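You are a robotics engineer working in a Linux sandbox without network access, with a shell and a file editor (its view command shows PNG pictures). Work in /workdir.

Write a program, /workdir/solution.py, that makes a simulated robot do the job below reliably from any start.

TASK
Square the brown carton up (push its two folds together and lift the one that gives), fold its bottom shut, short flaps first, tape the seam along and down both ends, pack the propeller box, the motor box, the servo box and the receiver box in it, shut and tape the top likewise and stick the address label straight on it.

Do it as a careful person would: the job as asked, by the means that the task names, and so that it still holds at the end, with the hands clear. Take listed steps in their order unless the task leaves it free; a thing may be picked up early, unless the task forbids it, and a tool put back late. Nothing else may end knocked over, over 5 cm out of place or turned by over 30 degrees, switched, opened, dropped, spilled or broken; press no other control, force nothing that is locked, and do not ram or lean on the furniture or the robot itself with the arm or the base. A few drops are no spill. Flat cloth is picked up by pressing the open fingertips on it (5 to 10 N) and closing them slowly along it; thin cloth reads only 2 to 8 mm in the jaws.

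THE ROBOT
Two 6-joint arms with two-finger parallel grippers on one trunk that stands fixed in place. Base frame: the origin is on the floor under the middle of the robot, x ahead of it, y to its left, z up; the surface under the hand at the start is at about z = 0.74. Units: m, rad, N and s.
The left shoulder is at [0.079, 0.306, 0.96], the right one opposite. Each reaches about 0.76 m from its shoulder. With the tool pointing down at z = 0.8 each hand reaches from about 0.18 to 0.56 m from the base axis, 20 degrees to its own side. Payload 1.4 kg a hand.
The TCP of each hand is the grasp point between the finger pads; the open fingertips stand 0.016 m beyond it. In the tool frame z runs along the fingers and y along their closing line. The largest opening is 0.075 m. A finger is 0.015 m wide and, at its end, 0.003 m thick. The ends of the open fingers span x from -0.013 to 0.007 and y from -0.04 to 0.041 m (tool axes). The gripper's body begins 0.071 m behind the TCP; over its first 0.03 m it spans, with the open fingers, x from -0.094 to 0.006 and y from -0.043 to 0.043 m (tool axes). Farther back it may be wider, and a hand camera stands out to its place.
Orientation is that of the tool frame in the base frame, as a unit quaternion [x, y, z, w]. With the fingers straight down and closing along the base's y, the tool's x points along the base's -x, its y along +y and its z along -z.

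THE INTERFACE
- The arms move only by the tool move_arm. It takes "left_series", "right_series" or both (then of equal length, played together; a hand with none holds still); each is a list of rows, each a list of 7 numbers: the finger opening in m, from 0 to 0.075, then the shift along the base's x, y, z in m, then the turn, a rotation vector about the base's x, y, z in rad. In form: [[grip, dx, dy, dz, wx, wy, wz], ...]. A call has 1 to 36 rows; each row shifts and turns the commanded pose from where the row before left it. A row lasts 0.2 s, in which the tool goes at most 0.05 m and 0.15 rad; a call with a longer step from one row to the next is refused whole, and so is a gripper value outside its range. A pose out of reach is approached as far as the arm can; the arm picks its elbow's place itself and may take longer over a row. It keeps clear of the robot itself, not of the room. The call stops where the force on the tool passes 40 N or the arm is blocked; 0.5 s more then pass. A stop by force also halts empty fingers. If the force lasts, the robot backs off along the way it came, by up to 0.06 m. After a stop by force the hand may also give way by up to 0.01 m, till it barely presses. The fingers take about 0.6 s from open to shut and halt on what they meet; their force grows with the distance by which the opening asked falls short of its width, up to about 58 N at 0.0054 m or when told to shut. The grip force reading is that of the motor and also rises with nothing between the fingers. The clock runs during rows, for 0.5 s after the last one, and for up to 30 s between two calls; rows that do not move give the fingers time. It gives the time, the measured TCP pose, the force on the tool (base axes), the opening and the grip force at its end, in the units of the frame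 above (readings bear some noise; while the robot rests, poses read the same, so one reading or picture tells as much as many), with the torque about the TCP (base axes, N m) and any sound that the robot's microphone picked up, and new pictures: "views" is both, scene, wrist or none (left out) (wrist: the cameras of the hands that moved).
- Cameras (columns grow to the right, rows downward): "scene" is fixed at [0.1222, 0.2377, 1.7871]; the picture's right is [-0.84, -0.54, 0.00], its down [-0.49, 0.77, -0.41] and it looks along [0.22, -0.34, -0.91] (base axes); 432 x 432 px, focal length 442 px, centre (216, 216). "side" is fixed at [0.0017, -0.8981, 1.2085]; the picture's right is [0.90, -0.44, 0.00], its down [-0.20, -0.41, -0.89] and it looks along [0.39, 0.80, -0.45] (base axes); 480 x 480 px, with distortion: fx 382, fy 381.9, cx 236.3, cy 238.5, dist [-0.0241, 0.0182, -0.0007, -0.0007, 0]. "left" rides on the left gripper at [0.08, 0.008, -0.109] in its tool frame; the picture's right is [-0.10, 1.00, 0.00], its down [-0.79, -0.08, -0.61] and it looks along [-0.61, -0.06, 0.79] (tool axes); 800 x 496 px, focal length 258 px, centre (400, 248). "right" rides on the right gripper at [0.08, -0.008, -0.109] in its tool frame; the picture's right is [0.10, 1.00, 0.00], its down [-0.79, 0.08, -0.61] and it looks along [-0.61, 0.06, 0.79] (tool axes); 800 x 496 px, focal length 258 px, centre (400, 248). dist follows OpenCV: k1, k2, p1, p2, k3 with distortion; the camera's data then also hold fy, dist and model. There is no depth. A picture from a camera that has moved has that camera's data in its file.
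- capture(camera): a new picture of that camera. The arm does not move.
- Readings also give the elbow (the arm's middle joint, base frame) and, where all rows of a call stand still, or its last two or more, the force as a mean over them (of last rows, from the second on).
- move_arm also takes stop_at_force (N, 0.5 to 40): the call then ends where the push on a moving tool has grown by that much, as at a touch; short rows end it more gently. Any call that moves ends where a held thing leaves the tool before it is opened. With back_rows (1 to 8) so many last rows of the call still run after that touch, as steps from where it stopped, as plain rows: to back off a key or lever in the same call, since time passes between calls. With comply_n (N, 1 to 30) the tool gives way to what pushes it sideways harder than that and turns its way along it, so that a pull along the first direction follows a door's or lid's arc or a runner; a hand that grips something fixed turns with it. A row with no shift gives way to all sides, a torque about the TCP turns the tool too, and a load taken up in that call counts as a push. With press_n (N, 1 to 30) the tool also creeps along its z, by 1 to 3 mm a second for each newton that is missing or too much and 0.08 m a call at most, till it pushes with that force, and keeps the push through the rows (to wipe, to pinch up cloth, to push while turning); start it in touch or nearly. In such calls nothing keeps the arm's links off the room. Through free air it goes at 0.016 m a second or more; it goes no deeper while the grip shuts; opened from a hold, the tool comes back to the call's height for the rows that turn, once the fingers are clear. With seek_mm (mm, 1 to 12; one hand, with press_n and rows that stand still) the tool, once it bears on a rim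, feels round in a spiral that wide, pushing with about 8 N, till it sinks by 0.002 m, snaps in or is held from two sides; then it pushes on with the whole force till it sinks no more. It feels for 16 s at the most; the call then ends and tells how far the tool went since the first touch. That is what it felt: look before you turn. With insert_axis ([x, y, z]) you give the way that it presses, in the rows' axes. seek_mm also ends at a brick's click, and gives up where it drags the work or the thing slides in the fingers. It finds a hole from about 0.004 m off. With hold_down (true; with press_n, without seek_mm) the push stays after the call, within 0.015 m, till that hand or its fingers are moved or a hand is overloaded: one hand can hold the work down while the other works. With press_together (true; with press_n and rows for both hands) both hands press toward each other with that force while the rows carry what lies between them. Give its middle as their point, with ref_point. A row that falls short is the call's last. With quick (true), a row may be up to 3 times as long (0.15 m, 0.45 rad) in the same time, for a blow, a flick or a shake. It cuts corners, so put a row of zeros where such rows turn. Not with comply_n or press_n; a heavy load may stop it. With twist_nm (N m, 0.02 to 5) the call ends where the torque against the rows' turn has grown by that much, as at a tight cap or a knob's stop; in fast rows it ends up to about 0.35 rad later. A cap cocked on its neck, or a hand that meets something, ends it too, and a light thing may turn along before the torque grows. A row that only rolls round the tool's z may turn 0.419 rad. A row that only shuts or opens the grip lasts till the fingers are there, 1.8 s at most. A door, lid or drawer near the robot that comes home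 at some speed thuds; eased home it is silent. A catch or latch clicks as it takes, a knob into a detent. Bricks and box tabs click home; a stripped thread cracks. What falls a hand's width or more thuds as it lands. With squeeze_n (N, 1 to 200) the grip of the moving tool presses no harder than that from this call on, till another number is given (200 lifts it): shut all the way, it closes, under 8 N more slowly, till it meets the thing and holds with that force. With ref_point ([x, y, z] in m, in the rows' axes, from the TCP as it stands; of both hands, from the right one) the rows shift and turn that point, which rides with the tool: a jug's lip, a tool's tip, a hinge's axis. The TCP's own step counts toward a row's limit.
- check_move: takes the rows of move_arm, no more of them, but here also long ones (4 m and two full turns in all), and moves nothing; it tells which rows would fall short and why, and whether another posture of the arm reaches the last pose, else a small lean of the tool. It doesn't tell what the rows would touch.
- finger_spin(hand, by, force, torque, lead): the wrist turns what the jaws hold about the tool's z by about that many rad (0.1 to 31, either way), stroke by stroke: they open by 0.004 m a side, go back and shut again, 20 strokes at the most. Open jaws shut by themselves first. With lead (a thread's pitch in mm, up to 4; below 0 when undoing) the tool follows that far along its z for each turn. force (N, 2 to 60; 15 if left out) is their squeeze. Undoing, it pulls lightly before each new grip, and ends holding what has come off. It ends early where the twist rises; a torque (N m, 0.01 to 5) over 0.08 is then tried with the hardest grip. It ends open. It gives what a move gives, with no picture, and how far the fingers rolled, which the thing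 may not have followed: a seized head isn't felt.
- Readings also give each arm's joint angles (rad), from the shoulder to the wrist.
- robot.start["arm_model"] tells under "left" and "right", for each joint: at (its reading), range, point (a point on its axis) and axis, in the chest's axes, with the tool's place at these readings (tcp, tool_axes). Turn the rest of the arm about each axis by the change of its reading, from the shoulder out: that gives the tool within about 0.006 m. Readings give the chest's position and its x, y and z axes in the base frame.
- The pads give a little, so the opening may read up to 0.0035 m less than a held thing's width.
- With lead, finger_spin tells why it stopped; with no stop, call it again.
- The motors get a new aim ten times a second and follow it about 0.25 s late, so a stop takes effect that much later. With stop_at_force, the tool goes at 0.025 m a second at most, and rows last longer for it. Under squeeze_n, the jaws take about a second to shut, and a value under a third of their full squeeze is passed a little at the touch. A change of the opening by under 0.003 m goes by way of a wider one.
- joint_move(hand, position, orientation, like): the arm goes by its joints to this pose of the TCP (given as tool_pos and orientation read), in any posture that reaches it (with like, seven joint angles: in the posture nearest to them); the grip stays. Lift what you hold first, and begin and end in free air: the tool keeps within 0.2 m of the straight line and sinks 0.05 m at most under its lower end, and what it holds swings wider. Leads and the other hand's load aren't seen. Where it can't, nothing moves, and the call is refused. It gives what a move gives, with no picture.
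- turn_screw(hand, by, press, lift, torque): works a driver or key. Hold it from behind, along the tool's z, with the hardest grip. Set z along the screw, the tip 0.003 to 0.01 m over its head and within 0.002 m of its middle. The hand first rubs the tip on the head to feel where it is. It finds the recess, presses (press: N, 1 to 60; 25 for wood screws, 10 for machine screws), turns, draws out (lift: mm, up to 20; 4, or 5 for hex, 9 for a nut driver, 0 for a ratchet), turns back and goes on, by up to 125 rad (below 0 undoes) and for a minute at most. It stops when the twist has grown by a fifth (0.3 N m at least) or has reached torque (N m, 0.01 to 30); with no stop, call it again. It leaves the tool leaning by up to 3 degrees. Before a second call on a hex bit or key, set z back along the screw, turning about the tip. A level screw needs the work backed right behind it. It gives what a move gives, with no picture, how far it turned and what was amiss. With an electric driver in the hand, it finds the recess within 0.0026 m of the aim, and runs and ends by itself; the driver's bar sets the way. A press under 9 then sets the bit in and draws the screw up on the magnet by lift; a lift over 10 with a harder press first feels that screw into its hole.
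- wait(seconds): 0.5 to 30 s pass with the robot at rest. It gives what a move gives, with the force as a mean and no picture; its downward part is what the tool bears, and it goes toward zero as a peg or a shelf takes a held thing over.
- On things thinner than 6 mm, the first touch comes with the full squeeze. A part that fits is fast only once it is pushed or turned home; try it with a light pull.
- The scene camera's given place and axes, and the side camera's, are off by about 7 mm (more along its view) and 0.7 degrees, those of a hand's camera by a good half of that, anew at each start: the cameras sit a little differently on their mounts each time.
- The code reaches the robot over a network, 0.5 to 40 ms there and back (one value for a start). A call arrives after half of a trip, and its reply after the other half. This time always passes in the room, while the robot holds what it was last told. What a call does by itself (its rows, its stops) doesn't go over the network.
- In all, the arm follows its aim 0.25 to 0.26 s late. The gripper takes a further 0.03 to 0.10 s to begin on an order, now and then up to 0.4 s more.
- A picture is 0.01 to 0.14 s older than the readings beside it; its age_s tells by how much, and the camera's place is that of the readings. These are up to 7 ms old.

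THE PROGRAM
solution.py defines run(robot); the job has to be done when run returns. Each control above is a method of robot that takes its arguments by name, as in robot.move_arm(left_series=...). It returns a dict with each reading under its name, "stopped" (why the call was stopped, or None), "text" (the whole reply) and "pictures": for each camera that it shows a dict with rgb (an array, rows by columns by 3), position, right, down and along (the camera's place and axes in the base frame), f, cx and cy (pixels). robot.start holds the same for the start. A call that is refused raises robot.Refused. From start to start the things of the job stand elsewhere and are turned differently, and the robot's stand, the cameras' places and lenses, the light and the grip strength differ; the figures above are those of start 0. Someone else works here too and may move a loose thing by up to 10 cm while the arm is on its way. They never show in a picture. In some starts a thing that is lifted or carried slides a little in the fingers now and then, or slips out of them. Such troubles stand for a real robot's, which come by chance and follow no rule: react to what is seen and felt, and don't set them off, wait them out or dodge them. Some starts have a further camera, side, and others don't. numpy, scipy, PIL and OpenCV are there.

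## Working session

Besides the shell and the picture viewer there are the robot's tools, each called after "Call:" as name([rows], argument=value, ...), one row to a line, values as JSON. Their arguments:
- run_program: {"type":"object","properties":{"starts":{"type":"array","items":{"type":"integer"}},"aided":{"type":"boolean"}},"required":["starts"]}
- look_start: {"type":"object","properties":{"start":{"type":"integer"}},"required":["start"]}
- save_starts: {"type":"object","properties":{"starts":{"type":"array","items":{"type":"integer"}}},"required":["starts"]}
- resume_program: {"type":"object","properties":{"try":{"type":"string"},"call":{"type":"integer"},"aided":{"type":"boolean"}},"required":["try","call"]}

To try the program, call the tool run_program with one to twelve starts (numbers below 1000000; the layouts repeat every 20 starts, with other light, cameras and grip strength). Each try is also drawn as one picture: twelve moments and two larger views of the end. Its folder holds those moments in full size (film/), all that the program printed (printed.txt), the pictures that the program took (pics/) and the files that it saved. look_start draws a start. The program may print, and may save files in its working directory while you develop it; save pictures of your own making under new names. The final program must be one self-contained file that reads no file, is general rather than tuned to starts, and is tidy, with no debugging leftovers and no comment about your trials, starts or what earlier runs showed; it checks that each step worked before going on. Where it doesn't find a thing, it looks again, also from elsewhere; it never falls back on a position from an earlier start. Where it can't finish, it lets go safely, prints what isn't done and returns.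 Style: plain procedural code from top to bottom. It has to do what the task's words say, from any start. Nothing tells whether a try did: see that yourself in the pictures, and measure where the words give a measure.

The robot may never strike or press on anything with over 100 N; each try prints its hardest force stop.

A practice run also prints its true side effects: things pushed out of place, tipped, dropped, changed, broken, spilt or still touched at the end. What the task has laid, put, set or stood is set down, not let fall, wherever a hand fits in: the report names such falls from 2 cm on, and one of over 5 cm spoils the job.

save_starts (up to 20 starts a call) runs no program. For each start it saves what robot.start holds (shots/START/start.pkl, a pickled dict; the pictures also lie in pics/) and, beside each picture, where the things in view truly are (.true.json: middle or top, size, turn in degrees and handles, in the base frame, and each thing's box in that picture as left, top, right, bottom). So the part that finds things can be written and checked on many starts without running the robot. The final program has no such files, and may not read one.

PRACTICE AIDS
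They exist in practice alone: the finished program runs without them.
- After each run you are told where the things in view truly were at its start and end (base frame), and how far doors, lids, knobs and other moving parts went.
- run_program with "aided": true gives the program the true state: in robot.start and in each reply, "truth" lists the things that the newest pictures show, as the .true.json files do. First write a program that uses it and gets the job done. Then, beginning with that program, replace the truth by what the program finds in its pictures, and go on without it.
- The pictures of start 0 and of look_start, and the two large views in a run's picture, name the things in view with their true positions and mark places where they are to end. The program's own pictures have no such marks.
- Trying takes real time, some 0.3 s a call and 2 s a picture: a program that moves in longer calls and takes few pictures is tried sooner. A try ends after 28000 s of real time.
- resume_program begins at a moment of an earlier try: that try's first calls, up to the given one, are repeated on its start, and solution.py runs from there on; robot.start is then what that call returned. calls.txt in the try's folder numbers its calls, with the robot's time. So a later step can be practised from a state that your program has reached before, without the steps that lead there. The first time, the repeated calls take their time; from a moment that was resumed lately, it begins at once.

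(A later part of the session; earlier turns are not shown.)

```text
call 232 trouble: stopped in row 4 (right hand): the force on the tool passed its limit at 48 N (the reading @ sink<meet_folds<open_up
NOT DONE 1 square the carton up
end: call 244 t 357.0 wall 548

start 64: the program ran to its end; ended at 644 s after 378 calls; force stops 0; side effects: none; picture: runs/071_start64/film.png
truly, at the start (base frame, m): brown carton middle [0.309, -0.138, 0.742], turned -98.0 degrees; propeller box middle [0.517, -0.166, 0.757], turned -112.0 degrees; brown carton inside top [0.265, -0.132, 0.828], turned -98.0 degrees; motor box middle [0.308, 0.058, 0.76], turned -105.0 degrees; servo box middle [0.384, 0.044, 0.758], turned -103.0 degrees; receiver box middle [0.338, 0.188, 0.753], turned -91.0 degrees; address label middle [0.549, 0.084, 0.815], turned -116.0 degrees; brown carton front top flap middle [0.402, -0.151, 0.742], turned to 0.0 degrees (shut 90.0, open 0.0); brown carton left top flap middle [0.403, -0.115, 0.749], turned to 0.0 degrees (shut 90.0, open 0.0); brown carton left wall middle [0.314, -0.103, 0.749], turned to 2.0 degrees (shut 90.0, open 0.0); brown carton back wall middle [0.286, -0.306, 0.752], turned to 178.0 degrees (shut 90.0, open 0.0); brown carton back top flap middle [0.379, -0.319, 0.752], turned to 0.0 degrees (shut 90.0, open 0.0); brown carton front bottom flap middle [0.216, -0.125, 0.742], turned to 0.0 degrees (shut 90.0, open 0.0); brown carton left bottom flap middle [0.225, -0.091, 0.749], turned to 0.0 degrees (shut 90.0, open 0.0); brown carton right wall middle [0.281, -0.341, 0.745], turned to 2.0 degrees (shut 90.0, open 0.0); brown carton back bottom flap middle [0.193, -0.293, 0.752], turned to 0.0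 degrees (shut 90.0, open 0.0)
truly, at the end (base frame, m): brown carton middle [0.295, -0.208, 0.876], turned -55.0 degrees; propeller box middle [0.483, -0.499, 0.757], turned 61.0 degrees; brown carton inside top [0.366, -0.159, 0.921], turned -55.0 degrees; motor box middle [0.308, 0.058, 0.76], turned -105.0 degrees; servo box middle [0.202, -0.542, 0.758], turned -179.0 degrees; receiver box middle [0.338, 0.188, 0.753], turned -91.0 degrees; address label middle [0.549, 0.084, 0.815], turned -116.0 degrees; red tape gun middle [0.29, -0.594, 0.769], turned -2.0 degrees; brown carton right wall middle [0.438, -0.261, 0.876], turned to 88.1 degrees (shut 90.0, open 0.0); brown carton right bottom flap middle [0.414, -0.225, 0.922], turned to 91.2 degrees (shut 90.0, open 0.0); brown carton front bottom flap middle [0.324, -0.188, 0.953], turned to 53.4 degrees (shut 90.0, open 0.0); brown carton right top flap middle [0.438, -0.261, 0.787], turned to -0.0 degrees (shut 90.0, open 0.0); brown carton front top flap middle [0.296, -0.208, 0.783], turned to 0.3 degrees (shut 90.0, open 0.0); brown carton back bottom flap middle [0.412, -0.133, 0.953], turned to 53.4 degrees (shut 90.0, open 0.0); brown carton left bottom flap middle [0.322, -0.097, 0.921], turned to 92.6 degrees (shut 90.0, open 0.0); brown carton back wall middle [0.441, -0.113, 0.876], turned to 91.9 degrees (shut 90.0, open 0.0)
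truly, parts that move: brown carton front top flap turns from 90 (shut) to 0 (open) degrees: 0 at the start, -0.1 to 1.5 on the way, 0.3 at the end; brown carton left top flap turns from 90 (shut) to 0 (open) degrees: 0 at the start, 0 to 0 on the way, -0 at the end; brown carton left wall turns from 90 (shut) to 0 (open) degrees: 2 at the start, 2 to 135 on the way, 88.1 at the end; brown carton back wall turns from 90 (shut) to 0 (open) degrees: 178 at the start, 45 to 178 on the way, 91.9 at the end; brown carton back top flap turns from 90 (shut) to 0 (open) degrees: 0 at the start, 0 to 1.8 on the way, 1.3 at the end; brown carton front bottom flap turns from 90 (shut) to 0 (open) degrees: 0 at the start, -1.5 to 90.3 on the way, 53.4 at the end; brown carton left bottom flap turns from 90 (shut) to 0 (open) degrees: 0 at the start, -21.1 to 152.8 on the way, 92.6 at the end; brown carton right wall turns from 90 (shut) to 0 (open) degrees: 2 at the start, 2 to 135 on the way, 88.1 at the end
call 290 trouble: there is no place to put the gun @ plan_move<move<fetch
call 309 trouble: there is no place to put the gun @ plan_move<move<fetch
call 328 trouble: there is no place to put the gun @ plan_move<move<fetch
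call 347 trouble: there is no place to put the gun @ plan_move<move<fetch
call 366 trouble: there is no place to put the gun @ plan_move<move<fetch
NOT DONE 5 tape the bottom
end: call 378 t 643.9 wall 892 mid 0.368 -0.161 0.136 yaw -55 tilt 90 BB=53 FB=53 LB=93 RB=91

start 65: the program ran to its end; ended at 1315 s after 769 calls; force stops 0; side effects: none; picture: runs/071_start65/film.png
truly, at the start (base frame, m): brown carton middle [0.337, -0.112, 0.742], turned -91.0 degrees; propeller box middle [0.527, -0.215, 0.757], turned -105.0 degrees; brown carton inside top [0.292, -0.111, 0.828], turned -91.0 degrees; motor box middle [0.33, 0.063, 0.76], turned -108.0 degrees; servo box middle [0.4, 0.243, 0.758], turned -6.0 degrees; receiver box middle [0.415, 0.123, 0.753], turned 101.0 degrees; address label middle [0.551, 0.176, 0.815], turned -120.0 degrees; brown carton front bottom flap middle [0.243, -0.111, 0.742], turned to 0.0 degrees (shut 90.0, open 0.0); brown carton left bottom flap middle [0.247, -0.076, 0.749], turned to 0.0 degrees (shut 90.0, open 0.0); brown carton left wall middle [0.337, -0.076, 0.749], turned to 2.0 degrees (shut 90.0, open 0.0); brown carton back bottom flap middle [0.241, -0.281, 0.752], turned to 0.0 degrees (shut 90.0, open 0.0); brown carton back wall middle [0.335, -0.281, 0.752], turned to 178.0 degrees (shut 90.0, open 0.0); brown carton front top flap middle [0.43, -0.113, 0.742], turned to 0.0 degrees (shut 90.0, open 0.0); brown carton left top flap middle [0.427, -0.077, 0.749], turned to 0.0 degrees (shut 90.0, open 0.0); brown carton back top flap middle [0.429, -0.282, 0.752], turned to 0.0 degrees (shut 90.0, open 0.0); label feeder middle [0.573, 0.163, 0.777], turned -120.0 degrees
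truly, at the end (base frame, m): brown carton middle [0.481, -0.13, 0.792], turned -62.0 degrees; address label middle [0.441, -0.152, 0.845], turned -153.0 degrees; red tape gun middle [0.234, -0.543, 0.769], turned -1.0 degrees; brown carton right top flap middle [0.441, -0.241, 0.839], turned to 89.9 degrees (shut 90.0, open 0.0); brown carton back wall middle [0.328, -0.212, 0.792], turned to 90.6 degrees (shut 90.0, open 0.0); brown carton right wall middle [0.461, -0.279, 0.792], turned to 89.4 degrees (shut 90.0, open 0.0); brown carton back top flap middle [0.366, -0.192, 0.843], turned to 89.9 degrees (shut 90.0, open 0.0); brown carton back bottom flap middle [0.366, -0.192, 0.742], turned to 90.0 degrees (shut 90.0, open 0.0); brown carton front top flap middle [0.443, -0.15, 0.843], turned to 90.2 degrees (shut 90.0, open 0.0); brown carton left top flap middle [0.368, -0.101, 0.839], turned to 89.9 degrees (shut 90.0, open 0.0); washing basket middle [0.394, -0.852, 0.775], turned 167.0 degrees; label feeder middle [0.574, 0.163, 0.777], turned -120.0 degrees
truly, parts that move: brown carton front bottom flap turns from 90 (shut) to 0 (open) degrees: 0 at the start, -1.5 to 90.4 on the way, 90 at the end; brown carton left bottom flap turns from 90 (shut) to 0 (open) degrees: 0 at the start, -21.6 to 153.9 on the way, 89.8 at the end; brown carton left wall turns from 90 (shut) to 0 (open) degrees: 2 at the start, 2 to 135 on the way, 89.4 at the end; brown carton back bottom flap turns from 90 (shut) to 0 (open) degrees: 0 at the start, -1.5 to 90.3 on the way, 90 at the end; brown carton back wall turns from 90 (shut) to 0 (open) degrees: 178 at the start, 45 to 178 on the way, 90.6 at the end; brown carton front top flap turns from 90 (shut) to 0 (open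) degrees: 0 at the start, -1.5 to 90.3 on the way, 90.2 at the end; brown carton left top flap turns from 90 (shut) to 0 (open) degrees: 0 at the start, 0 to 96.3 on the way, 89.9 at the end; brown carton back top flap turns from 90 (shut) to 0 (open) degrees: 0 at the start, 0 to 90.3 on the way, 89.9 at the end
end: call 769 t 1314.2 wall 1556 mid 0.404 -0.171 0.052 yaw -62 tilt 90 BB=90 BT=90 FB=90 FT=90 LT=90 LW=89 RT=90

start 66: the program ran to its end; ended at 1341 s after 758 calls; force stops 0; side effects: none; picture: runs/071_start66/film.png
truly, at the start (base frame, m): brown carton middle [0.466, -0.095, 0.742], turned -99.0 degrees; propeller box middle [0.627, -0.215, 0.757], turned -105.0 degrees; brown carton inside top [0.422, -0.088, 0.828], turned -99.0 degrees; motor box middle [0.452, 0.133, 0.76], turned 12.0 degrees; servo box middle [0.387, 0.27, 0.758], turned -98.0 degrees; receiver box middle [0.49, 0.239, 0.753], turned 149.0 degrees; address label middle [0.643, 0.128, 0.815], turned -92.0 degrees; brown carton back bottom flap middle [0.346, -0.248, 0.752], turned to 0.0 degrees (shut 90.0, open 0.0); brown carton right bottom flap middle [0.344, -0.283, 0.745], turned to -0.0 degrees (shut 90.0, open 0.0); brown carton back wall middle [0.439, -0.262, 0.752], turned to 178.0 degrees (shut 90.0, open 0.0); brown carton front bottom flap middle [0.373, -0.08, 0.742], turned to 0.0 degrees (shut 90.0, open 0.0); brown carton left bottom flap middle [0.382, -0.046, 0.749], turned to 0.0 degrees (shut 90.0, open 0.0); brown carton right wall middle [0.433, -0.297, 0.745], turned to 2.0 degrees (shut 90.0, open 0.0); brown carton left wall middle [0.471, -0.06, 0.749], turned to 2.0 degrees (shut 90.0, open 0.0); brown carton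 back top flap middle [0.531, -0.277, 0.752], turned to 0.0 degrees (shut 90.0, open 0.0); brown carton front top flap middle [0.558, -0.11, 0.742], turned to 0.0 degrees (shut 90.0, open 0.0)
truly, at the end (base frame, m): brown carton middle [0.476, -0.129, 0.792], turned -65.0 degrees; address label middle [0.439, -0.15, 0.845], turned -155.0 degrees; red tape gun middle [0.355, -0.567, 0.769], turned 9.0 degrees; brown carton right top flap middle [0.431, -0.241, 0.839], turned to 90.0 degrees (shut 90.0, open 0.0); brown carton right wall middle [0.451, -0.279, 0.792], turned to 87.8 degrees (shut 90.0, open 0.0); brown carton back wall middle [0.322, -0.209, 0.792], turned to 92.2 degrees (shut 90.0, open 0.0); brown carton back top flap middle [0.361, -0.19, 0.843], turned to 89.8 degrees (shut 90.0, open 0.0); brown carton back bottom flap middle [0.361, -0.19, 0.742], turned to 90.0 degrees (shut 90.0, open 0.0); folded t-shirt middle [0.113, -0.827, 0.769], turned 169.0 degrees; brown carton front top flap middle [0.437, -0.147, 0.843], turned to 90.2 degrees (shut 90.0, open 0.0); folded t-shirt middle [0.122, -0.832, 0.749], turned 166.0 degrees; brown carton left top flap middle [0.366, -0.097, 0.839], turned to 89.9 degrees (shut 90.0, open 0.0)
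truly, parts that move: brown carton back bottom flap turns from 90 (shut) to 0 (open) degrees: 0 at the start, -0.8 to 90.3 on the way, 90 at the end; brown carton right bottom flap turns from 90 (shut) to 0 (open) degrees: -0 at the start, -1.5 to 146.3 on the way, 89.8 at the end; brown carton back wall turns from 90 (shut) to 0 (open) degrees: 178 at the start, 45 to 178 on the way, 92.2 at the end; brown carton front bottom flap turns from 90 (shut) to 0 (open) degrees: 0 at the start, -1.5 to 90.3 on the way, 90 at the end; brown carton left bottom flap turns from 90 (shut) to 0 (open) degrees: 0 at the start, -20.9 to 149.9 on the way, 89.8 at the end; brown carton right wall turns from 90 (shut) to 0 (open) degrees: 2 at the start, 2 to 135 on the way, 87.8 at the end; brown carton left wall turns from 90 (shut) to 0 (open) degrees: 2 at the start, 2 to 135 on the way, 87.8 at the end; brown carton back top flap turns from 90 (shut) to 0 (open) degrees: 0 at the start, -0.5 to 90.3 on the way, 89.8 at the end
end: call 758 t 1340.1 wall 1610 mid 0.399 -0.169 0.052 yaw -65 tilt 90 BB=90 BT=90 FT=90 LT=90 LW=88 RT=90

start 69: the program ran to its end; ended at 1306 s after 749 calls; force stops 0; side effects: none; picture: runs/071_start69/film.png
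truly, at the start (base frame, m): brown carton middle [0.351, -0.138, 0.742], turned -103.0 degrees; propeller box middle [0.527, -0.265, 0.757], turned -105.0 degrees; brown carton inside top [0.307, -0.129, 0.828], turned -103.0 degrees; motor box middle [0.307, 0.159, 0.76], turned -92.0 degrees; servo box middle [0.42, 0.175, 0.758], turned 164.0 degrees; receiver box middle [0.417, 0.083, 0.753], turned -35.0 degrees; address label middle [0.531, 0.093, 0.815], turned -103.0 degrees; brown carton back wall middle [0.314, -0.304, 0.752], turned to 178.0 degrees (shut 90.0, open 0.0); brown carton left wall middle [0.359, -0.104, 0.749], turned to 2.0 degrees (shut 90.0, open 0.0); brown carton front top flap middle [0.443, -0.159, 0.742], turned to 0.0 degrees (shut 90.0, open 0.0); brown carton back top flap middle [0.405, -0.325, 0.752], turned to 0.0 degrees (shut 90.0, open 0.0); brown carton front bottom flap middle [0.259, -0.118, 0.742], turned to 0.0 degrees (shut 90.0, open 0.0); brown carton left top flap middle [0.446, -0.124, 0.749], turned to 0.0 degrees (shut 90.0, open 0.0); brown carton back bottom flap middle [0.222, -0.284, 0.752], turned to 0.0 degrees (shut 90.0, open 0.0); brown carton left bottom flap middle [0.271, -0.084, 0.749], turned to 0.0 degrees (shut 90.0, open 0.0); carton leaflet middle [0.697, -0.303, 0.873], turned -103.0 degrees
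truly, at the end (base frame, m): brown carton middle [0.479, -0.13, 0.792], turned -63.0 degrees; address label middle [0.441, -0.149, 0.845], turned -153.0 degrees; red tape gun middle [0.287, -0.608, 0.769], turned 1.0 degrees; brown carton right top flap middle [0.438, -0.243, 0.839], turned to 90.0 degrees (shut 90.0, open 0.0); brown carton back wall middle [0.327, -0.215, 0.792], turned to 92.1 degrees (shut 90.0, open 0.0); brown carton right wall middle [0.459, -0.281, 0.792], turned to 87.9 degrees (shut 90.0, open 0.0); brown carton back top flap middle [0.366, -0.195, 0.843], turned to 89.9 degrees (shut 90.0, open 0.0); brown carton back bottom flap middle [0.366, -0.195, 0.742], turned to 90.0 degrees (shut 90.0, open 0.0); brown carton front top flap middle [0.441, -0.15, 0.843], turned to 90.2 degrees (shut 90.0, open 0.0); brown carton left top flap middle [0.369, -0.102, 0.839], turned to 90.0 degrees (shut 90.0, open 0.0)
truly, parts that move: brown carton back wall turns from 90 (shut) to 0 (open) degrees: 178 at the start, 45 to 178 on the way, 92.1 at the end; brown carton left wall turns from 90 (shut) to 0 (open) degrees: 2 at the start, 2 to 135 on the way, 87.9 at the end; brown carton front top flap turns from 90 (shut) to 0 (open) degrees: 0 at the start, -1.5 to 90.3 on the way, 90.2 at the end; brown carton back top flap turns from 90 (shut) to 0 (open) degrees: 0 at the start, -0.8 to 90.3 on the way, 89.9 at the end; brown carton front bottom flap turns from 90 (shut) to 0 (open) degrees: 0 at the start, -1.5 to 90.3 on the way, 90 at the end; brown carton left top flap turns from 90 (shut) to 0 (open) degrees: 0 at the start, 0 to 94.2 on the way, 90 at the end; brown carton back bottom flap turns from 90 (shut) to 0 (open) degrees: 0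 at the start, -0.5 to 90.3 on the way, 90 at the end; brown carton left bottom flap turns from 90 (shut) to 0 (open) degrees: 0 at the start, -21.4 to 151.6 on the way, 89.8 at the end
end: call 749 t 1305.0 wall 1552 mid 0.403 -0.172 0.052 yaw -63 tilt 90 BB=90 BT=90 FB=90 FT=90 LT=90 LW=88 RT=90

start 71: the program ran to its end; ended at 1344 s after 802 calls; force stops 0; side effects: none; picture: runs/071_start71/film.png
truly, at the start (base frame, m): brown carton middle [0.333, -0.047, 0.742], turned -107.0 degrees; propeller box middle [0.477, -0.165, 0.757], turned -105.0 degrees; brown carton inside top [0.29, -0.034, 0.828], turned -107.0 degrees; motor box middle [0.233, 0.183, 0.76], turned -108.0 degrees; servo box middle [0.314, 0.253, 0.758], turned 67.0 degrees; receiver box middle [0.345, 0.146, 0.753], turned 84.0 degrees; address label middle [0.514, 0.22, 0.815], turned -121.0 degrees; brown carton left bottom flap middle [0.257, 0.013, 0.749], turned to 0.0 degrees (shut 90.0, open 0.0); brown carton front bottom flap middle [0.243, -0.019, 0.742], turned to 0.0 degrees (shut 90.0, open 0.0); brown carton left wall middle [0.343, -0.014, 0.749], turned to 2.0 degrees (shut 90.0, open 0.0); label feeder middle [0.537, 0.206, 0.777], turned -121.0 degrees; brown carton back bottom flap middle [0.193, -0.182, 0.752], turned to 0.0 degrees (shut 90.0, open 0.0); brown carton back wall middle [0.283, -0.209, 0.752], turned to 178.0 degrees (shut 90.0, open 0.0); brown carton left top flap middle [0.429, -0.04, 0.749], turned to 0.0 degrees (shut 90.0, open 0.0); brown carton front top flap middle [0.422, -0.075, 0.742], turned to 0.0 degrees (shut 90.0, open 0.0); brown carton back top flap middle [0.372, -0.237, 0.752], turned to 0.0 degrees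 (shut 90.0, open 0.0)
truly, at the end (base frame, m): brown carton middle [0.455, -0.097, 0.792], turned -63.0 degrees; address label middle [0.417, -0.119, 0.845], turned -154.0 degrees; red tape gun middle [0.324, -0.42, 0.769], turned 20.0 degrees; brown carton right top flap middle [0.413, -0.21, 0.839], turned to 90.0 degrees (shut 90.0, open 0.0); brown carton right wall middle [0.434, -0.247, 0.792], turned to 87.7 degrees (shut 90.0, open 0.0); brown carton back wall middle [0.303, -0.181, 0.792], turned to 92.3 degrees (shut 90.0, open 0.0); brown carton back top flap middle [0.342, -0.161, 0.843], turned to 89.9 degrees (shut 90.0, open 0.0); washing basket middle [0.344, -0.802, 0.775], turned 167.0 degrees; label feeder middle [0.537, 0.206, 0.777], turned -121.0 degrees; brown carton front top flap middle [0.416, -0.116, 0.843], turned to 90.3 degrees (shut 90.0, open 0.0)
truly, parts that move: brown carton left bottom flap turns from 90 (shut) to 0 (open) degrees: 0 at the start, -21.5 to 153 on the way, 89.8 at the end; brown carton front bottom flap turns from 90 (shut) to 0 (open) degrees: 0 at the start, -1.5 to 90.3 on the way, 90 at the end; brown carton left wall turns from 90 (shut) to 0 (open) degrees: 2 at the start, 2 to 135 on the way, 87.7 at the end; brown carton back bottom flap turns from 90 (shut) to 0 (open) degrees: 0 at the start, -0.4 to 90.3 on the way, 90 at the end; brown carton back wall turns from 90 (shut) to 0 (open) degrees: 178 at the start, 45 to 178 on the way, 92.3 at the end; brown carton left top flap turns from 90 (shut) to 0 (open) degrees: 0 at the start, 0 to 97.8 on the way, 90 at the end; brown carton front top flap turns from 90 (shut) to 0 (open) degrees: 0 at the start, -1.5 to 90.3 on the way, 90.3 at the end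; brown carton back top flap turns from 90 (shut) to 0 (open) degrees: 0 at the start, -0.1 to 90.3 on the way, 89.9 at the end
end: call 802 t 1343.0 wall 1598 mid 0.379 -0.139 0.052 yaw -63 tilt 90 BT=90 FB=90 FT=90 LT=90 LW=88 RT=90

start 72: the program ran to its end; ended at 1286 s after 746 calls; force stops 0; side effects: none; picture: runs/071_start72/film.png
truly, at the start (base frame, m): brown carton middle [0.476, -0.1, 0.742], turned -102.0 degrees; propeller box middle [0.627, -0.215, 0.757], turned -105.0 degrees; brown carton inside top [0.432, -0.091, 0.828], turned -102.0 degrees; motor box middle [0.357, 0.08, 0.76], turned 92.0 degrees; servo box middle [0.416, 0.255, 0.758], turned -114.0 degrees; receiver box middle [0.467, 0.091, 0.753], turned -169.0 degrees; address label middle [0.618, 0.109, 0.815], turned -80.0 degrees; brown carton back bottom flap middle [0.35, -0.248, 0.752], turned to 0.0 degrees (shut 90.0, open 0.0); brown carton front bottom flap middle [0.384, -0.082, 0.742], turned to 0.0 degrees (shut 90.0, open 0.0); brown carton right bottom flap middle [0.347, -0.283, 0.745], turned to -0.0 degrees (shut 90.0, open 0.0); brown carton left bottom flap middle [0.395, -0.048, 0.749], turned to 0.0 degrees (shut 90.0, open 0.0); brown carton back wall middle [0.442, -0.267, 0.752], turned to 178.0 degrees (shut 90.0, open 0.0); brown carton right wall middle [0.435, -0.301, 0.745], turned to 2.0 degrees (shut 90.0, open 0.0); brown carton left wall middle [0.483, -0.066, 0.749], turned to 2.0 degrees (shut 90.0, open 0.0); brown carton back top flap middle [0.534, -0.286, 0.752], turned to 0.0 degrees (shut 90.0, open 0.0); brown carton right top flap middle [0.523, -0.319, 0.745], turned to -0.0 degrees (shut 90.0, open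 0.0)
truly, at the end (base frame, m): brown carton middle [0.492, -0.141, 0.792], turned -67.0 degrees; address label middle [0.451, -0.158, 0.845], turned -159.0 degrees; red tape gun middle [0.311, -0.543, 0.769], turned 11.0 degrees; brown carton right top flap middle [0.443, -0.251, 0.839], turned to 90.0 degrees (shut 90.0, open 0.0); brown carton right wall middle [0.461, -0.29, 0.792], turned to 87.8 degrees (shut 90.0, open 0.0); brown carton back wall middle [0.335, -0.216, 0.792], turned to 92.2 degrees (shut 90.0, open 0.0); brown carton back top flap middle [0.374, -0.199, 0.843], turned to 89.9 degrees (shut 90.0, open 0.0); folded t-shirt middle [0.113, -0.827, 0.769], turned 169.0 degrees; brown carton front top flap middle [0.452, -0.158, 0.843], turned to 90.3 degrees (shut 90.0, open 0.0); folded t-shirt middle [0.122, -0.832, 0.749], turned 166.0 degrees; brown carton left top flap middle [0.384, -0.106, 0.839], turned to 90.0 degrees (shut 90.0, open 0.0)
truly, parts that move: brown carton back bottom flap turns from 90 (shut) to 0 (open) degrees: 0 at the start, -0.5 to 90.3 on the way, 90 at the end; brown carton front bottom flap turns from 90 (shut) to 0 (open) degrees: 0 at the start, -1.5 to 90.3 on the way, 90 at the end; brown carton right bottom flap turns from 90 (shut) to 0 (open) degrees: -0 at the start, -1.4 to 150.5 on the way, 89.8 at the end; brown carton left bottom flap turns from 90 (shut) to 0 (open) degrees: 0 at the start, -22.2 to 151.5 on the way, 89.8 at the end; brown carton back wall turns from 90 (shut) to 0 (open) degrees: 178 at the start, 45 to 178 on the way, 92.2 at the end; brown carton right wall turns from 90 (shut) to 0 (open) degrees: 2 at the start, 2 to 135 on the way, 87.8 at the end; brown carton left wall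 turns from 90 (shut) to 0 (open) degrees: 2 at the start, 2 to 135 on the way, 87.8 at the end; brown carton back top flap turns from 90 (shut) to 0 (open) degrees: 0 at the start, -0.2 to 90.3 on the way, 89.9 at the end
end: call 746 t 1285.1 wall 1571 mid 0.413 -0.178 0.052 yaw -67 tilt 90 BT=90 FT=90 LT=90 LW=88 RT=90

start 74: the program ran to its end; ended at 1264 s after 727 calls; force stops 0; side effects: none; picture: runs/071_start74/film.png
truly, at the start (base frame, m): brown carton middle [0.37, -0.203, 0.742], turned -95.0 degrees; propeller box middle [0.527, -0.315, 0.757], turned -105.0 degrees; brown carton inside top [0.326, -0.199, 0.828], turned -95.0 degrees; motor box middle [0.33, -0.006, 0.76], turned -89.0 degrees; servo box middle [0.29, 0.128, 0.758], turned 58.0 degrees; receiver box middle [0.44, 0.072, 0.753], turned -52.0 degrees; address label middle [0.594, -0.021, 0.815], turned -99.0 degrees; brown carton left wall middle [0.374, -0.168, 0.749], turned to 2.0 degrees (shut 90.0, open 0.0); brown carton back wall middle [0.355, -0.373, 0.752], turned to 178.0 degrees (shut 90.0, open 0.0); brown carton front top flap middle [0.464, -0.212, 0.742], turned to 0.0 degrees (shut 90.0, open 0.0); brown carton left top flap middle [0.463, -0.177, 0.749], turned to 0.0 degrees (shut 90.0, open 0.0); brown carton front bottom flap middle [0.277, -0.195, 0.742], turned to 0.0 degrees (shut 90.0, open 0.0); brown carton back top flap middle [0.448, -0.381, 0.752], turned to 0.0 degrees (shut 90.0, open 0.0); brown carton left bottom flap middle [0.284, -0.16, 0.749], turned to 0.0 degrees (shut 90.0, open 0.0); brown carton back bottom flap middle [0.261, -0.364, 0.752], turned to 0.0 degrees (shut 90.0, open 0.0); brown carton right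 wall middle [0.351, -0.408, 0.745], turned to 2.0 degrees (shut 90.0, open 0.0)
truly, at the end (base frame, m): brown carton middle [0.48, -0.136, 0.792], turned -65.0 degrees; address label middle [0.436, -0.154, 0.845], turned -156.0 degrees; red tape gun middle [0.237, -0.591, 0.769], turned 0.0 degrees; brown carton right top flap middle [0.434, -0.247, 0.839], turned to 90.0 degrees (shut 90.0, open 0.0); brown carton right wall middle [0.454, -0.286, 0.792], turned to 87.7 degrees (shut 90.0, open 0.0); brown carton back wall middle [0.325, -0.215, 0.792], turned to 92.3 degrees (shut 90.0, open 0.0); brown carton back top flap middle [0.364, -0.197, 0.843], turned to 89.9 degrees (shut 90.0, open 0.0); brown carton front top flap middle [0.441, -0.154, 0.843], turned to 90.2 degrees (shut 90.0, open 0.0); brown carton left top flap middle [0.371, -0.103, 0.839], turned to 90.0 degrees (shut 90.0, open 0.0)
truly, parts that move: brown carton left wall turns from 90 (shut) to 0 (open) degrees: 2 at the start, 2 to 135 on the way, 87.7 at the end; brown carton back wall turns from 90 (shut) to 0 (open) degrees: 178 at the start, 45 to 178 on the way, 92.3 at the end; brown carton front top flap turns from 90 (shut) to 0 (open) degrees: 0 at the start, -1.7 to 90.3 on the way, 90.2 at the end; brown carton left top flap turns from 90 (shut) to 0 (open) degrees: 0 at the start, 0 to 94.6 on the way, 90 at the end; brown carton front bottom flap turns from 90 (shut) to 0 (open) degrees: 0 at the start, -1.5 to 90.3 on the way, 90 at the end; brown carton back top flap turns from 90 (shut) to 0 (open) degrees: 0 at the start, -0.7 to 90.3 on the way, 89.9 at the end; brown carton left bottom flap turns from 90 (shut) to 0 (open) degrees: 0 at the start, -21.2 to 149.7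 on the way, 89.8 at the end; brown carton back bottom flap turns from 90 (shut) to 0 (open) degrees: 0 at the start, -0.6 to 90.3 on the way, 90 at the end
end: call 727 t 1262.8 wall 1541 mid 0.402 -0.175 0.052 yaw -65 tilt 90 BT=90 FT=90 LT=90 LW=88 RT=90

start 75: the program ran to its end; ended at 650 s after 367 calls; force stops 0; side effects: none; picture: runs/071_start75/film.png
truly, at the start (base frame, m): brown carton middle [0.367, 0.035, 0.742], turned -93.0 degrees; propeller box middle [0.571, -0.143, 0.757], turned -106.0 degrees; brown carton inside top [0.323, 0.037, 0.828], turned -93.0 degrees; motor box middle [0.554, 0.313, 0.76], turned -174.0 degrees; servo box middle [0.447, 0.278, 0.758], turned -99.0 degrees; receiver box middle [0.319, 0.244, 0.753], turned 156.0 degrees; address label middle [0.647, 0.23, 0.815], turned -95.0 degrees; brown carton back bottom flap middle [0.266, -0.13, 0.752], turned to 0.0 degrees (shut 90.0, open 0.0); brown carton back wall middle [0.359, -0.135, 0.752], turned to 178.0 degrees (shut 90.0, open 0.0); brown carton right bottom flap middle [0.268, -0.166, 0.745], turned to -0.0 degrees (shut 90.0, open 0.0); brown carton front bottom flap middle [0.273, 0.039, 0.742], turned to 0.0 degrees (shut 90.0, open 0.0); brown carton left bottom flap middle [0.279, 0.074, 0.749], turned to 0.0 degrees (shut 90.0, open 0.0); brown carton right wall middle [0.358, -0.17, 0.745], turned to 2.0 degrees (shut 90.0, open 0.0); brown carton left wall middle [0.369, 0.07, 0.749], turned to 2.0 degrees (shut 90.0, open 0.0); brown carton back top flap middle [0.453, -0.139, 0.752], turned to 0.0 degrees (shut 90.0, open 0.0); brown carton right top flap middle [0.448, -0.174, 0.745], turned to -0.0 degrees (shut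 90.0, open 0.0)
truly, at the end (base frame, m): brown carton middle [0.32, -0.191, 0.876], turned -56.0 degrees; propeller box middle [0.279, -0.378, 0.757], turned 151.0 degrees; brown carton inside top [0.392, -0.143, 0.921], turned -56.0 degrees; motor box middle [0.554, 0.313, 0.76], turned -174.0 degrees; servo box middle [0.447, 0.278, 0.758], turned -99.0 degrees; receiver box middle [0.319, 0.244, 0.753], turned 156.0 degrees; address label middle [0.647, 0.23, 0.815], turned -95.0 degrees; brown carton right wall middle [0.461, -0.246, 0.876], turned to 88.4 degrees (shut 90.0, open 0.0); brown carton right bottom flap middle [0.438, -0.209, 0.923], turned to 90.3 degrees (shut 90.0, open 0.0); brown carton front bottom flap middle [0.355, -0.167, 0.927], turned to 90.3 degrees (shut 90.0, open 0.0); folded t-shirt middle [0.063, -0.727, 0.769], turned 169.0 degrees; brown carton front top flap middle [0.32, -0.191, 0.783], turned to 1.2 degrees (shut 90.0, open 0.0); folded t-shirt middle [0.072, -0.732, 0.749], turned 166.0 degrees; brown carton right top flap middle [0.461, -0.246, 0.787], turned to -0.0 degrees (shut 90.0, open 0.0); washing basket middle [0.444, -0.752, 0.775], turned 167.0 degrees; brown carton back bottom flap middle [0.43, -0.122, 0.927], turned to 90.3 degrees (shut 90.0, open 0.0)
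truly, parts that move: brown carton back bottom flap turns from 90 (shut) to 0 (open) degrees: 0 at the start, -1 to 90.3 on the way, 90.3 at the end; brown carton back wall turns from 90 (shut) to 0 (open) degrees: 178 at the start, 45 to 178 on the way, 91.6 at the end; brown carton right bottom flap turns from 90 (shut) to 0 (open) degrees: -0 at the start, -0.9 to 144 on the way, 90.3 at the end; brown carton front bottom flap turns from 90 (shut) to 0 (open) degrees: 0 at the start, -1.5 to 90.4 on the way, 90.3 at the end; brown carton left bottom flap turns from 90 (shut) to 0 (open) degrees: 0 at the start, -21 to 154.4 on the way, 93.3 at the end; brown carton right wall turns from 90 (shut) to 0 (open) degrees: 2 at the start, 2 to 135 on the way, 88.4 at the end; brown carton left wall turns from 90 (shut) to 0 (open) degrees: 2 at the start, 2 to 135 on the way, 88.4 at the end; brown carton back top flap turns from 90 (shut) to 0 (open) degrees: 0 at the start, 0 to 2.3 on the way, 0.6 at the end
call 283 trouble: stopped in row 28 (right hand): the held thing left the tool; the commanded pose is now th @ travel<hover<put
call 317 trouble: there is no place to put the gun @ plan_move<move<make_room
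call 336 trouble: there is no place to put the gun @ plan_move<move<make_room
call 355 trouble: there is no place to put the gun @ plan_move<move<make_room
NOT DONE 6 turn the carton over
end: call 367 t 650.0 wall 912 yaw -56 tilt 90 BB=90 FB=90 RB=90

start 76: the program ran to its end; ended at 270 s after 153 calls; force stops 0; side effects: none; picture: runs/071_start76/film.png
truly, at the start (base frame, m): brown carton middle [0.261, -0.147, 0.742], turned -93.0 degrees; propeller box middle [0.445, -0.3, 0.757], turned -107.0 degrees; brown carton inside top [0.216, -0.145, 0.828], turned -93.0 degrees; motor box middle [0.278, 0.066, 0.76], turned -82.0 degrees; servo box middle [0.362, 0.098, 0.758], turned -107.0 degrees; receiver box middle [0.272, 0.171, 0.753], turned -18.0 degrees; address label middle [0.519, 0.094, 0.815], turned -107.0 degrees; brown carton back top flap middle [0.347, -0.321, 0.752], turned to 0.0 degrees (shut 90.0, open 0.0); brown carton back wall middle [0.253, -0.316, 0.752], turned to 178.0 degrees (shut 90.0, open 0.0); brown carton front top flap middle [0.355, -0.151, 0.742], turned to 0.0 degrees (shut 90.0, open 0.0); brown carton left top flap middle [0.352, -0.116, 0.749], turned to 0.0 degrees (shut 90.0, open 0.0); brown carton left wall middle [0.262, -0.112, 0.749], turned to 2.0 degrees (shut 90.0, open 0.0); brown carton back bottom flap middle [0.159, -0.312, 0.752], turned to 0.0 degrees (shut 90.0, open 0.0); carton leaflet middle [0.647, -0.303, 0.873], turned -103.0 degrees; brown carton front bottom flap middle [0.167, -0.142, 0.742], turned to 0.0 degrees (shut 90.0, open 0.0); brown carton left bottom flap middle [0.173, -0.108, 0.749], turned to 0.0 degrees (shut 90.0, open 0.0)
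truly, at the end (base frame, m): brown carton middle [0.261, -0.147, 0.742], turned -93.0 degrees; propeller box middle [0.445, -0.3, 0.757], turned -107.0 degrees; brown carton inside top [0.216, -0.145, 0.828], turned -93.0 degrees; motor box middle [0.278, 0.066, 0.76], turned -82.0 degrees; servo box middle [0.362, 0.098, 0.758], turned -107.0 degrees; receiver box middle [0.272, 0.171, 0.753], turned -18.0 degrees; address label middle [0.519, 0.094, 0.815], turned -107.0 degrees; red tape gun middle [0.244, -0.545, 0.769], turned 8.0 degrees; brown carton right wall middle [0.252, -0.352, 0.745], turned to 2.0 degrees (shut 90.0, open 0.0); brown carton right top flap middle [0.342, -0.355, 0.745], turned to -0.0 degrees (shut 90.0, open 0.0); brown carton back wall middle [0.253, -0.316, 0.752], turned to 178.0 degrees (shut 90.0, open 0.0); brown carton back top flap middle [0.347, -0.321, 0.752], turned to 0.0 degrees (shut 90.0, open 0.0); brown carton right bottom flap middle [0.162, -0.347, 0.745], turned to -0.0 degrees (shut 90.0, open 0.0); brown carton back bottom flap middle [0.159, -0.312, 0.752], turned to 0.0 degrees (shut 90.0, open 0.0); brown carton front top flap middle [0.355, -0.151, 0.742], turned to 0.0 degrees (shut 90.0, open 0.0); brown carton front bottom flap middle [0.167, -0.142, 0.742], turned to 0.0 degrees (shut 90.0, open 0.0)
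truly, parts that move: brown carton back top flap turns from 90 (shut) to 0 (open) degrees: 0 at the start, 0 to 0 on the way, 0 at the end; brown carton back wall turns from 90 (shut) to 0 (open) degrees: 178 at the start, 178 to 178 on the way, 178 at the end; brown carton front top flap turns from 90 (shut) to 0 (open) degrees: 0 at the start, 0 to 0 on the way, 0 at the end; brown carton left top flap turns from 90 (shut) to 0 (open) degrees: 0 at the start, 0 to 0 on the way, 0 at the end; brown carton left wall turns from 90 (shut) to 0 (open) degrees: 2 at the start, 2 to 2 on the way, 2 at the end; brown carton back bottom flap turns from 90 (shut) to 0 (open) degrees: 0 at the start, 0 to 0 on the way, 0 at the end; brown carton front bottom flap turns from 90 (shut) to 0 (open) degrees: 0 at the start, 0 to 0 on the way, 0 at the end; brown carton left bottom flap turns from 90 (shut) to 0 (open) degrees: 0 at the start, 0 to 0 on the way, 0 at the end
call 41 trouble: the pictures of the flat carton do not agree @ survey<look_round
call 91 trouble: the pictures of the flat carton do not agree @ survey<look_round
call 141 trouble: the pictures of the flat carton do not agree @ survey<look_round
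NOT DONE 0 find the things
end: call 153 t 269.6 wall 475 mid 0.257 -0.231 0.007 yaw -93 tilt 0
```

```bash
cd /workdir/dev; ./G 071_start63 | head -40 | cut -c1-170; ./G 071_start63 80 92; ./G 071_start76 | head -12; grep -h "> survey" ../runs/071_*/log.txt | cut -c1-200
```

```text
1== MARK 0 find the things: call 1 t=1 wall 2 cpu 1
39  > survey [ 0.437 -0.173 -0.329] [0.257 0.868 1.875 0.798 1.843 1.174 0.677 0.658 0.921 1.398 0.703 1.346 0.587 0.797 1.617 0.978 0.635] 0.0001
39  > leaflet [0.259 0.046 0.146] -10.4503 0.8993
43  > spot gun [ 0.36 -0.52 -0.03] 1.16 0.93 [0.001 0.001 0.005] | err [ 3. -5.] 0 z 0.029 age 0
47  > spot propeller box [ 0.63  -0.218  1.303] 1.14 0.98 [0.001 0.001 0.007] | err [ 3. -3.] -0 z 0.017 age 0
51  > spot motor box [ 0.372  0.151 -0.022] 0.92 0.91 [0.002 0.002 0.052] | err [-1. -2.] 1 z 0.020 age 0
51  > spot servo box [0.467 0.233 0.035] 1.02 0.98 [0.001 0.001 0.008] | err [-1. -1.] 0 z 0.018 age 0
51  > spot receiver box [0.478 0.098 0.679] 1.10 0.98 [0.001 0.001 0.011] | err [-1. -3.] -0 z 0.013 age 0
51  > spot label [0.668 0.095 0.152] 0.98 0.89 [0.002 0.001 0.021] | err [-0. -1.] -0 z 0.075 age 0
52== MARK 1 square the carton up: call 52 t=117 wall 261 cpu 42
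52  > move propeller box right (0, -10, -8) [ 0.56  -0.42   1.047] (0, -10, 0)
57  > spot propeller box [ 0.627 -0.218  1.31 ] 0.67 0.98 [0.002 0.002 0.006] | err [ 0. -3.] 0 z 0.017 age 0
64  > shut propeller box 0.0351
76  > spot propeller box [ 0.561 -0.422  1.042] 0.65 0.98 [0.002 0.002 0.006] | err [ 1. -5.] -0 z 0.017 age 0
77  > pitch [12, 30]
#88 t=160 sink<meet_folds L e=-2,-2,11 a=1 F=0,-0,3 g=0.0 R e=-3,3,16 a=3 F=-1,-2,3 g=45.0  STOP row 4 (right hand): passed its limit at 53 N (the readings are from after
88Trouble: stopped in row 4 (right hand): the force on the tool passed its limit at 53 N (the readings are from after the stop); the commanded pose is now the measured on
88  > TROUBLE stopped in row 4 (right hand): the force on the tool passed its limit at 53 N (the readings are from after the stop); the commanded pose is now the measured
90  > show trouble mid 0.440 -0.170 0.007 yaw -109 tilt 0 LW=2
107  > carton 0.436 -0.179 yaw -18.8 sh 86 up [ 0 -1  1  1] lo [ 0 -1  0  0] L share 0.98 | TRUE LW=2
107  > move gun right (180, 0, 0) [ 0.3   -0.54   0.175] (180, 0, 0)
112  > spot gun [ 0.357 -0.522 -0.025] 0.63 0.68 [0.002 0.002 0.005] | err [ 0. -7.] 1 z 0.029 age 0
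116  > shut gun 0.0219
129  > spot gun [ 0.304 -0.541  0.18 ] 0.50 0.74 [0.002 0.002 0.006] | err [ 0. -7.] 0 z 0.029 age 0
130  > pitch [12, 30]
#142 t=223 sink<meet_folds L e=-1,1,10 a=0 F=0,1,3 g=0.2 R e=-3,4,13 a=3 F=-5,-4,11 g=44.6  STOP row 4 (right hand): passed its limit at 49 N (the readings are from after
142Trouble: stopped in row 4 (right hand): the force on the tool passed its limit at 49 N (the readings are from after the stop); the commanded pose is now the measured o
142  > TROUBLE stopped in row 4 (right hand): the force on the tool passed its limit at 49 N (the readings are from after the stop); the commanded pose is now the measure
144  > show trouble LW=2
161  > carton 0.435 -0.183 yaw -18.7 sh 86 up [ 0 -1  1  1] lo [ 0 -1  0  1] L share 0.98 | TRUE LW=2
161  > pitch [12, 30]
#172 t=263 sink<meet_folds L e=-2,1,9 a=1 F=-0,1,4 g=0.0 R e=-3,4,13 a=3 F=-6,-2,12 g=44.3  STOP row 4 (right hand): passed its limit at 50 N (the readings are from after
172Trouble: stopped in row 4 (right hand): the force on the tool passed its limit at 50 N (the readings are from after the stop); the commanded pose is now the measured o
172  > TROUBLE stopped in row 4 (right hand): the force on the tool passed its limit at 50 N (the readings are from after the stop); the commanded pose is now the measure
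174  > show trouble LW=2
191  > carton 0.434 -0.187 yaw -18.7 sh 86 up [ 0 -2  0  1] lo [ 0 -1  0  1] L share 0.97 | TRUE LW=2
191  > pitch [12, 30]
#201 t=303 sink<meet_folds L e=-2,2,9 a=1 F=-2,0,0 g=0.0 R e=-2,3,14 a=3 F=-1,-2,3 g=45.2  STOP row 4 (right hand): passed its limit at 45 N (the readings are from after 
201Trouble: stopped in row 4 (right hand): the force on the tool passed its limit at 45 N (the readings are from after the stop); the commanded pose is now the measured o
201  > TROUBLE stopped in row 4 (right hand): the force on the tool passed its limit at 45 N (the readings are from after the stop); the commanded pose is now the measure
#80 t=154 travel<hover R e=-10,-1,-3 a=3 F=0,-0,2 g=45.3 
#81 t=154 settle<hover R e=-5,-1,-1 a=1 F=-0,0,1 g=45.3 
#82 t=155 settle<hover R e=-3,-1,-1 a=1 F=1,-1,-0 g=45.3 
#83 t=156 settle<hover R e=-3,-1,-2 a=1 F=2,-1,-2 g=45.3 
  > bare 0
#85 t=157 sink<meet_folds L e=-2,-1,4 a=1 F=-1,0,2 g=0.0 R e=-5,3,1 a=1 F=-1,0,2 g=45.3 
#86 t=158 settle<meet_folds L e=-2,-1,2 a=1 F=-4,2,1 g=0.0 R e=0,0,2 a=1 F=-1,0,1 g=45.3 
#87 t=159 settle<meet_folds R e=-0,0,1 a=0 F=1,1,-0 g=45.3 
#88 t=160 sink<meet_folds L e=-2,-2,11 a=1 F=0,-0,3 g=0.0 R e=-3,3,16 a=3 F=-1,-2,3 g=45.0  STOP row 4 (right hand): passed its limit at 53 N (the readings are from after the stop)
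Trouble: stopped in row 4 (right hand): the force on the tool passed its limit at 53 N (the readings are from after the stop); the commanded pose is now the measured one
  > TROUBLE stopped in row 4 (right hand): the force on the tool passed its limit at 53 N (the readings are from after the stop); the commanded pose is now the measured one @ play<go_both<sink<meet_folds<open_u
  > show trouble mid 0.440 -0.170 0.007 yaw -109 tilt 0 LW=2
#91 t=161 withdraw<back_off L e=-0,0,-0 a=0 F=-2,-0,1 g=0.0 
#92 t=163 withdraw<back_off L e=-2,-5,2 a=1 F=0,-2,2 g=14.7 
1== MARK 0 find the things: call 1 t=1 wall 2 cpu 1
39  > survey [ 0.255 -0.231 -0.041] [ 0.24   0.898  2.543 36.527  0.84   0.755  0.551  0.472  0.685  0.42   0.97   0.873] 0.0002
39Trouble: the pictures of the flat carton do not agree
39  > TROUBLE the pictures of the flat carton do not agree @ survey<look_round<attempt
41  > show trouble mid 0.257 -0.231 0.007 yaw -93 tilt 0 LW=2
89  > survey [ 0.256 -0.231 -0.039] [ 0.236  0.507  9.611  1.644  1.453 37.162  0.767  0.854  0.386  0.446  0.678  0.438  0.927  0.66 ] 0.0003
89Trouble: the pictures of the flat carton do not agree
89  > TROUBLE the pictures of the flat carton do not agree @ survey<look_round<attempt
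91  > show trouble mid 0.257 -0.231 0.007 yaw -93 tilt 0 
139  > survey [ 0.255 -0.23  -0.039] [ 0.249  0.637  8.277 33.336  0.718  0.724  0.51   0.483  0.667  0.464  0.807  0.644] 0.0002
139Trouble: the pictures of the flat carton do not agree
139  > TROUBLE the pictures of the flat carton do not agree @ survey<look_round<attempt
  > survey [ 0.33  -0.066 -0.219] [0.349 0.782 1.086 0.802 1.508 0.865 1.141 1.068 1.207 0.985 0.807 0.923 0.957 0.848 0.709 0.736 1.259] 0.0003
  > survey [ 0.381 -0.121 -0.225] [0.384 0.778 1.405 1.54  1.694 1.555 1.735 1.315 1.169 1.386 0.754 1.527 1.312 1.162 1.327 1.007 0.459] 0.0001
  > survey [ 0.437 -0.173 -0.329] [0.257 0.868 1.875 0.798 1.843 1.174 0.677 0.658 0.921 1.398 0.703 1.346 0.587 0.797 1.617 0.978 0.635] 0.0001
  > survey [ 0.296 -0.221 -0.142] [0.23  0.907 1.741 0.438 0.825 0.727 3.292 1.945 0.849 1.252 1.333 0.621 1.957 2.475 8.071 0.471] 0.0002
  > survey [ 0.335 -0.198 -0.011] [ 0.083  0.817  1.019  0.548  1.323  0.772  0.878  0.898  1.821  0.865  1.707  0.952  1.06   0.281  0.846 27.606  0.673] 0.0
  > survey [ 0.451 -0.177 -0.164] [0.349 1.493 1.751 3.021 1.35  2.503 2.83  1.036 2.813 0.908 1.217 2.639 1.125 1.649 0.885 3.285 1.788] 0.0001
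  > survey [ 0.331 -0.221 -0.223] [0.17  0.927 1.73  1.558 1.164 0.835 1.209 0.968 1.759 0.788 1.098 1.03  0.972 0.943 0.837 6.772 4.085] 0.0001
  > survey [ 0.306 -0.13  -0.295] [0.153 0.703 0.851 1.279 0.837 1.06  0.647 0.936 0.826 1.007 0.628 0.643 0.949 0.727 0.722] 0.0002
  > survey [ 0.459 -0.182 -0.2  ] [0.303 1.153 1.146 1.111 1.135 1.026 1.109 1.073 1.325 1.188 1.007 0.799 0.846 0.768 1.094 0.96  1.317] 0.0
  > survey [ 0.36  -0.28  -0.093] [ 0.268  0.755 10.729  8.543  0.678  2.216  1.106  1.43   0.978  1.294  1.692  1.494  0.904  0.841  0.359  0.998  1.204] 0.0024
  > survey [ 0.361 -0.047 -0.046] [0.215 1.035 1.399 1.011 1.706 1.479 0.947 1.272 1.128 1.135 0.683 1.055 1.016 0.988 0.825 1.181 0.884] 0.0001
  > survey [ 0.255 -0.231 -0.041] [ 0.24   0.898  2.543 36.527  0.84   0.755  0.551  0.472  0.685  0.42   0.97   0.873] 0.0002
  > survey [ 0.256 -0.231 -0.039] [ 0.236  0.507  9.611  1.644  1.453 37.162  0.767  0.854  0.386  0.446  0.678  0.438  0.927  0.66 ] 0.0003
  > survey [ 0.255 -0.23  -0.039] [ 0.249  0.637  8.277 33.336  0.718  0.724  0.51   0.483  0.667  0.464  0.807  0.644] 0.0002
```

```bash
cd /workdir/dev; for f in ../runs/07[01]_*/log.txt; do echo $(basename $(dirname $f)) $(grep -B1 "> table" $f | grep -v "^--" | sed -E 's/#[0-9]+ t=[0-9]+ sink<meet_folds//; s/#[0-9]+ t=[0-9]+ lower<meet_folds//; s/ g=[0-9.]+//g' | tr '\n' ' ' | cut -c1-200) $(grep -m1 "> pitch" $f); done
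```

```text
070_start40 L e=-3,2,10 a=1 F=-0,4,14 R e=-2,1,10 a=1 F=1,-4,20 > table [0. 0.] L e=-2,1,10 a=1 F=-2,6,16 R e=-3,-0,11 a=1 F=0,-3,16 > table [0. 0.001] > pitch [6, 0]
070_start42 L e=-3,0,7 a=1 F=-6,9,23 R e=-1,4,8 a=2 F=-0,-4,18 > table [-0.001 -0.002] > pitch [24, 0]
070_start44 L e=1,1,6 a=0 F=1,1,10 R e=-2,1,11 a=2 F=2,-6,20 > table [-0.001 0.001] L e=-0,2,6 a=1 F=-2,4,9 R e=-0,-1,8 a=1 F=1,-4,17 > table [-0.002 0.001] > pitch [-6, -6]
070_start45 L e=-2,1,6 a=1 F=0,4,12 R e=-2,-1,9 a=1 F=1,-4,16 > table [-0.001 -0.001] > pitch [0, 0]
070_start47 L e=-0,2,6 a=1 F=-0,4,10 R e=-0,1,8 a=1 F=1,-5,18 > table [-0.002 0.003] L e=-3,1,6 a=1 F=-2,6,18 R e=0,-0,9 a=1 F=0,-6,20 > table [-0.001 0.001] > pitch [0, -6]
070_start48 L e=-3,-2,10 a=1 F=-0,2,11 R e=-1,0,6 a=1 F=-0,-3,15 > table [-0.002 -0.002] > pitch [-18, 0]
070_start50 L e=-2,1,8 a=0 F=-5,3,8 R e=-1,-1,9 a=1 F=-1,-7,22 > table [-0.003 0.002] > pitch [0, 0]
070_start53 L e=-1,1,8 a=1 F=-1,4,10 R e=-4,1,11 a=2 F=4,-8,24 > table [-0.001 0.003] L e=-2,2,7 a=1 F=-2,5,16 R e=-1,0,9 a=1 F=-0,-5,20 > table [-0.001 0.001] > pitch [6, -12]
070_start55
070_start57 L e=-2,1,7 a=1 F=-3,4,11 R e=-2,1,11 a=1 F=0,-6,21 > table [-0.002 0. ] > pitch [6, 0]
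070_start58 L e=-1,2,5 a=1 F=-1,6,14 R e=-2,-0,9 a=1 F=2,-4,18 > table [-0.003 -0.001] L e=-2,1,5 a=1 F=-0,2,7 R e=-2,-1,9 a=1 F=1,-3,15 > table [-0.003 -0.001] > pitch [0, 0]
070_start59 L e=-2,2,7 a=0 F=-1,2,10 R e=-1,0,10 a=1 F=0,-6,21 > table [-0.002 0.001] > pitch [6, 0]
071_start61 L e=-2,0,5 a=0 F=-1,2,11 R e=-4,-0,8 a=2 F=3,-8,23 > table [-0.002 -0. ] L e=-1,1,6 a=1 F=-4,5,19 R e=-2,-0,5 a=0 F=-1,-5,17 > table [-0.002 -0.001] > pitch [6, -12]
071_start62 L e=-4,0,7 a=1 F=-8,9,25 R e=-1,1,8 a=1 F=-1,-7,23 > table [-0.001 -0. ] L e=-3,1,6 a=1 F=-2,4,12 R e=-2,-0,7 a=1 F=-1,-9,24 > table [-0.001 -0. ] > pitch [24, 0]
071_start63 > pitch [12, 30]
071_start64 L e=-2,0,7 a=1 F=1,2,12 R e=-4,0,8 a=1 F=2,-5,17 > table [-0.001 0.002] L e=-2,0,7 a=1 F=-3,5,11 R e=-1,2,9 a=1 F=1,-5,17 > table [-0.003 0.001] > pitch [-6, -6]
071_start65 L e=-1,-1,4 a=0 F=-1,4,10 R e=-1,3,11 a=1 F=2,-3,14 > table [-0.003 0.001] > pitch [0, -6]
071_start66 L e=-4,1,8 a=1 F=-4,2,8 R e=-2,0,7 a=0 F=-0,-2,11 > table [-0.004 -0.001] > pitch [6, 0]
071_start69 L e=-2,1,9 a=1 F=-2,4,14 R e=-3,-0,9 a=1 F=1,-5,20 > table [-0.001 0.001] L e=-2,1,9 a=1 F=-3,8,22 R e=-1,1,8 a=1 F=1,-3,16 > table [0. 0.] > pitch [0, -6]
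071_start71 L e=-1,2,5 a=0 F=2,2,13 R e=-4,2,13 a=2 F=7,-7,20 > table [-0.002 0.005] L e=-3,3,5 a=1 F=1,4,13 R e=-2,-0,7 a=1 F=1,-6,21 > table [-0.002 0.001] > pitch [0, -24]
071_start72 L e=-4,1,7 a=1 F=-8,7,17 R e=-2,-2,8 a=0 F=-2,-2,14 > table [-0.001 0.001] > pitch [24, 0]
071_start74 L e=-1,2,7 a=1 F=-1,4,9 R e=-2,1,12 a=1 F=2,-4,18 > table [-0.002 0.002] > pitch [0, -6]
071_start75 L e=-2,1,7 a=1 F=-1,4,18 R e=-3,0,7 a=1 F=-3,-10,27 > table [-0.002 0. ] > pitch [0, 12]
071_start76
```

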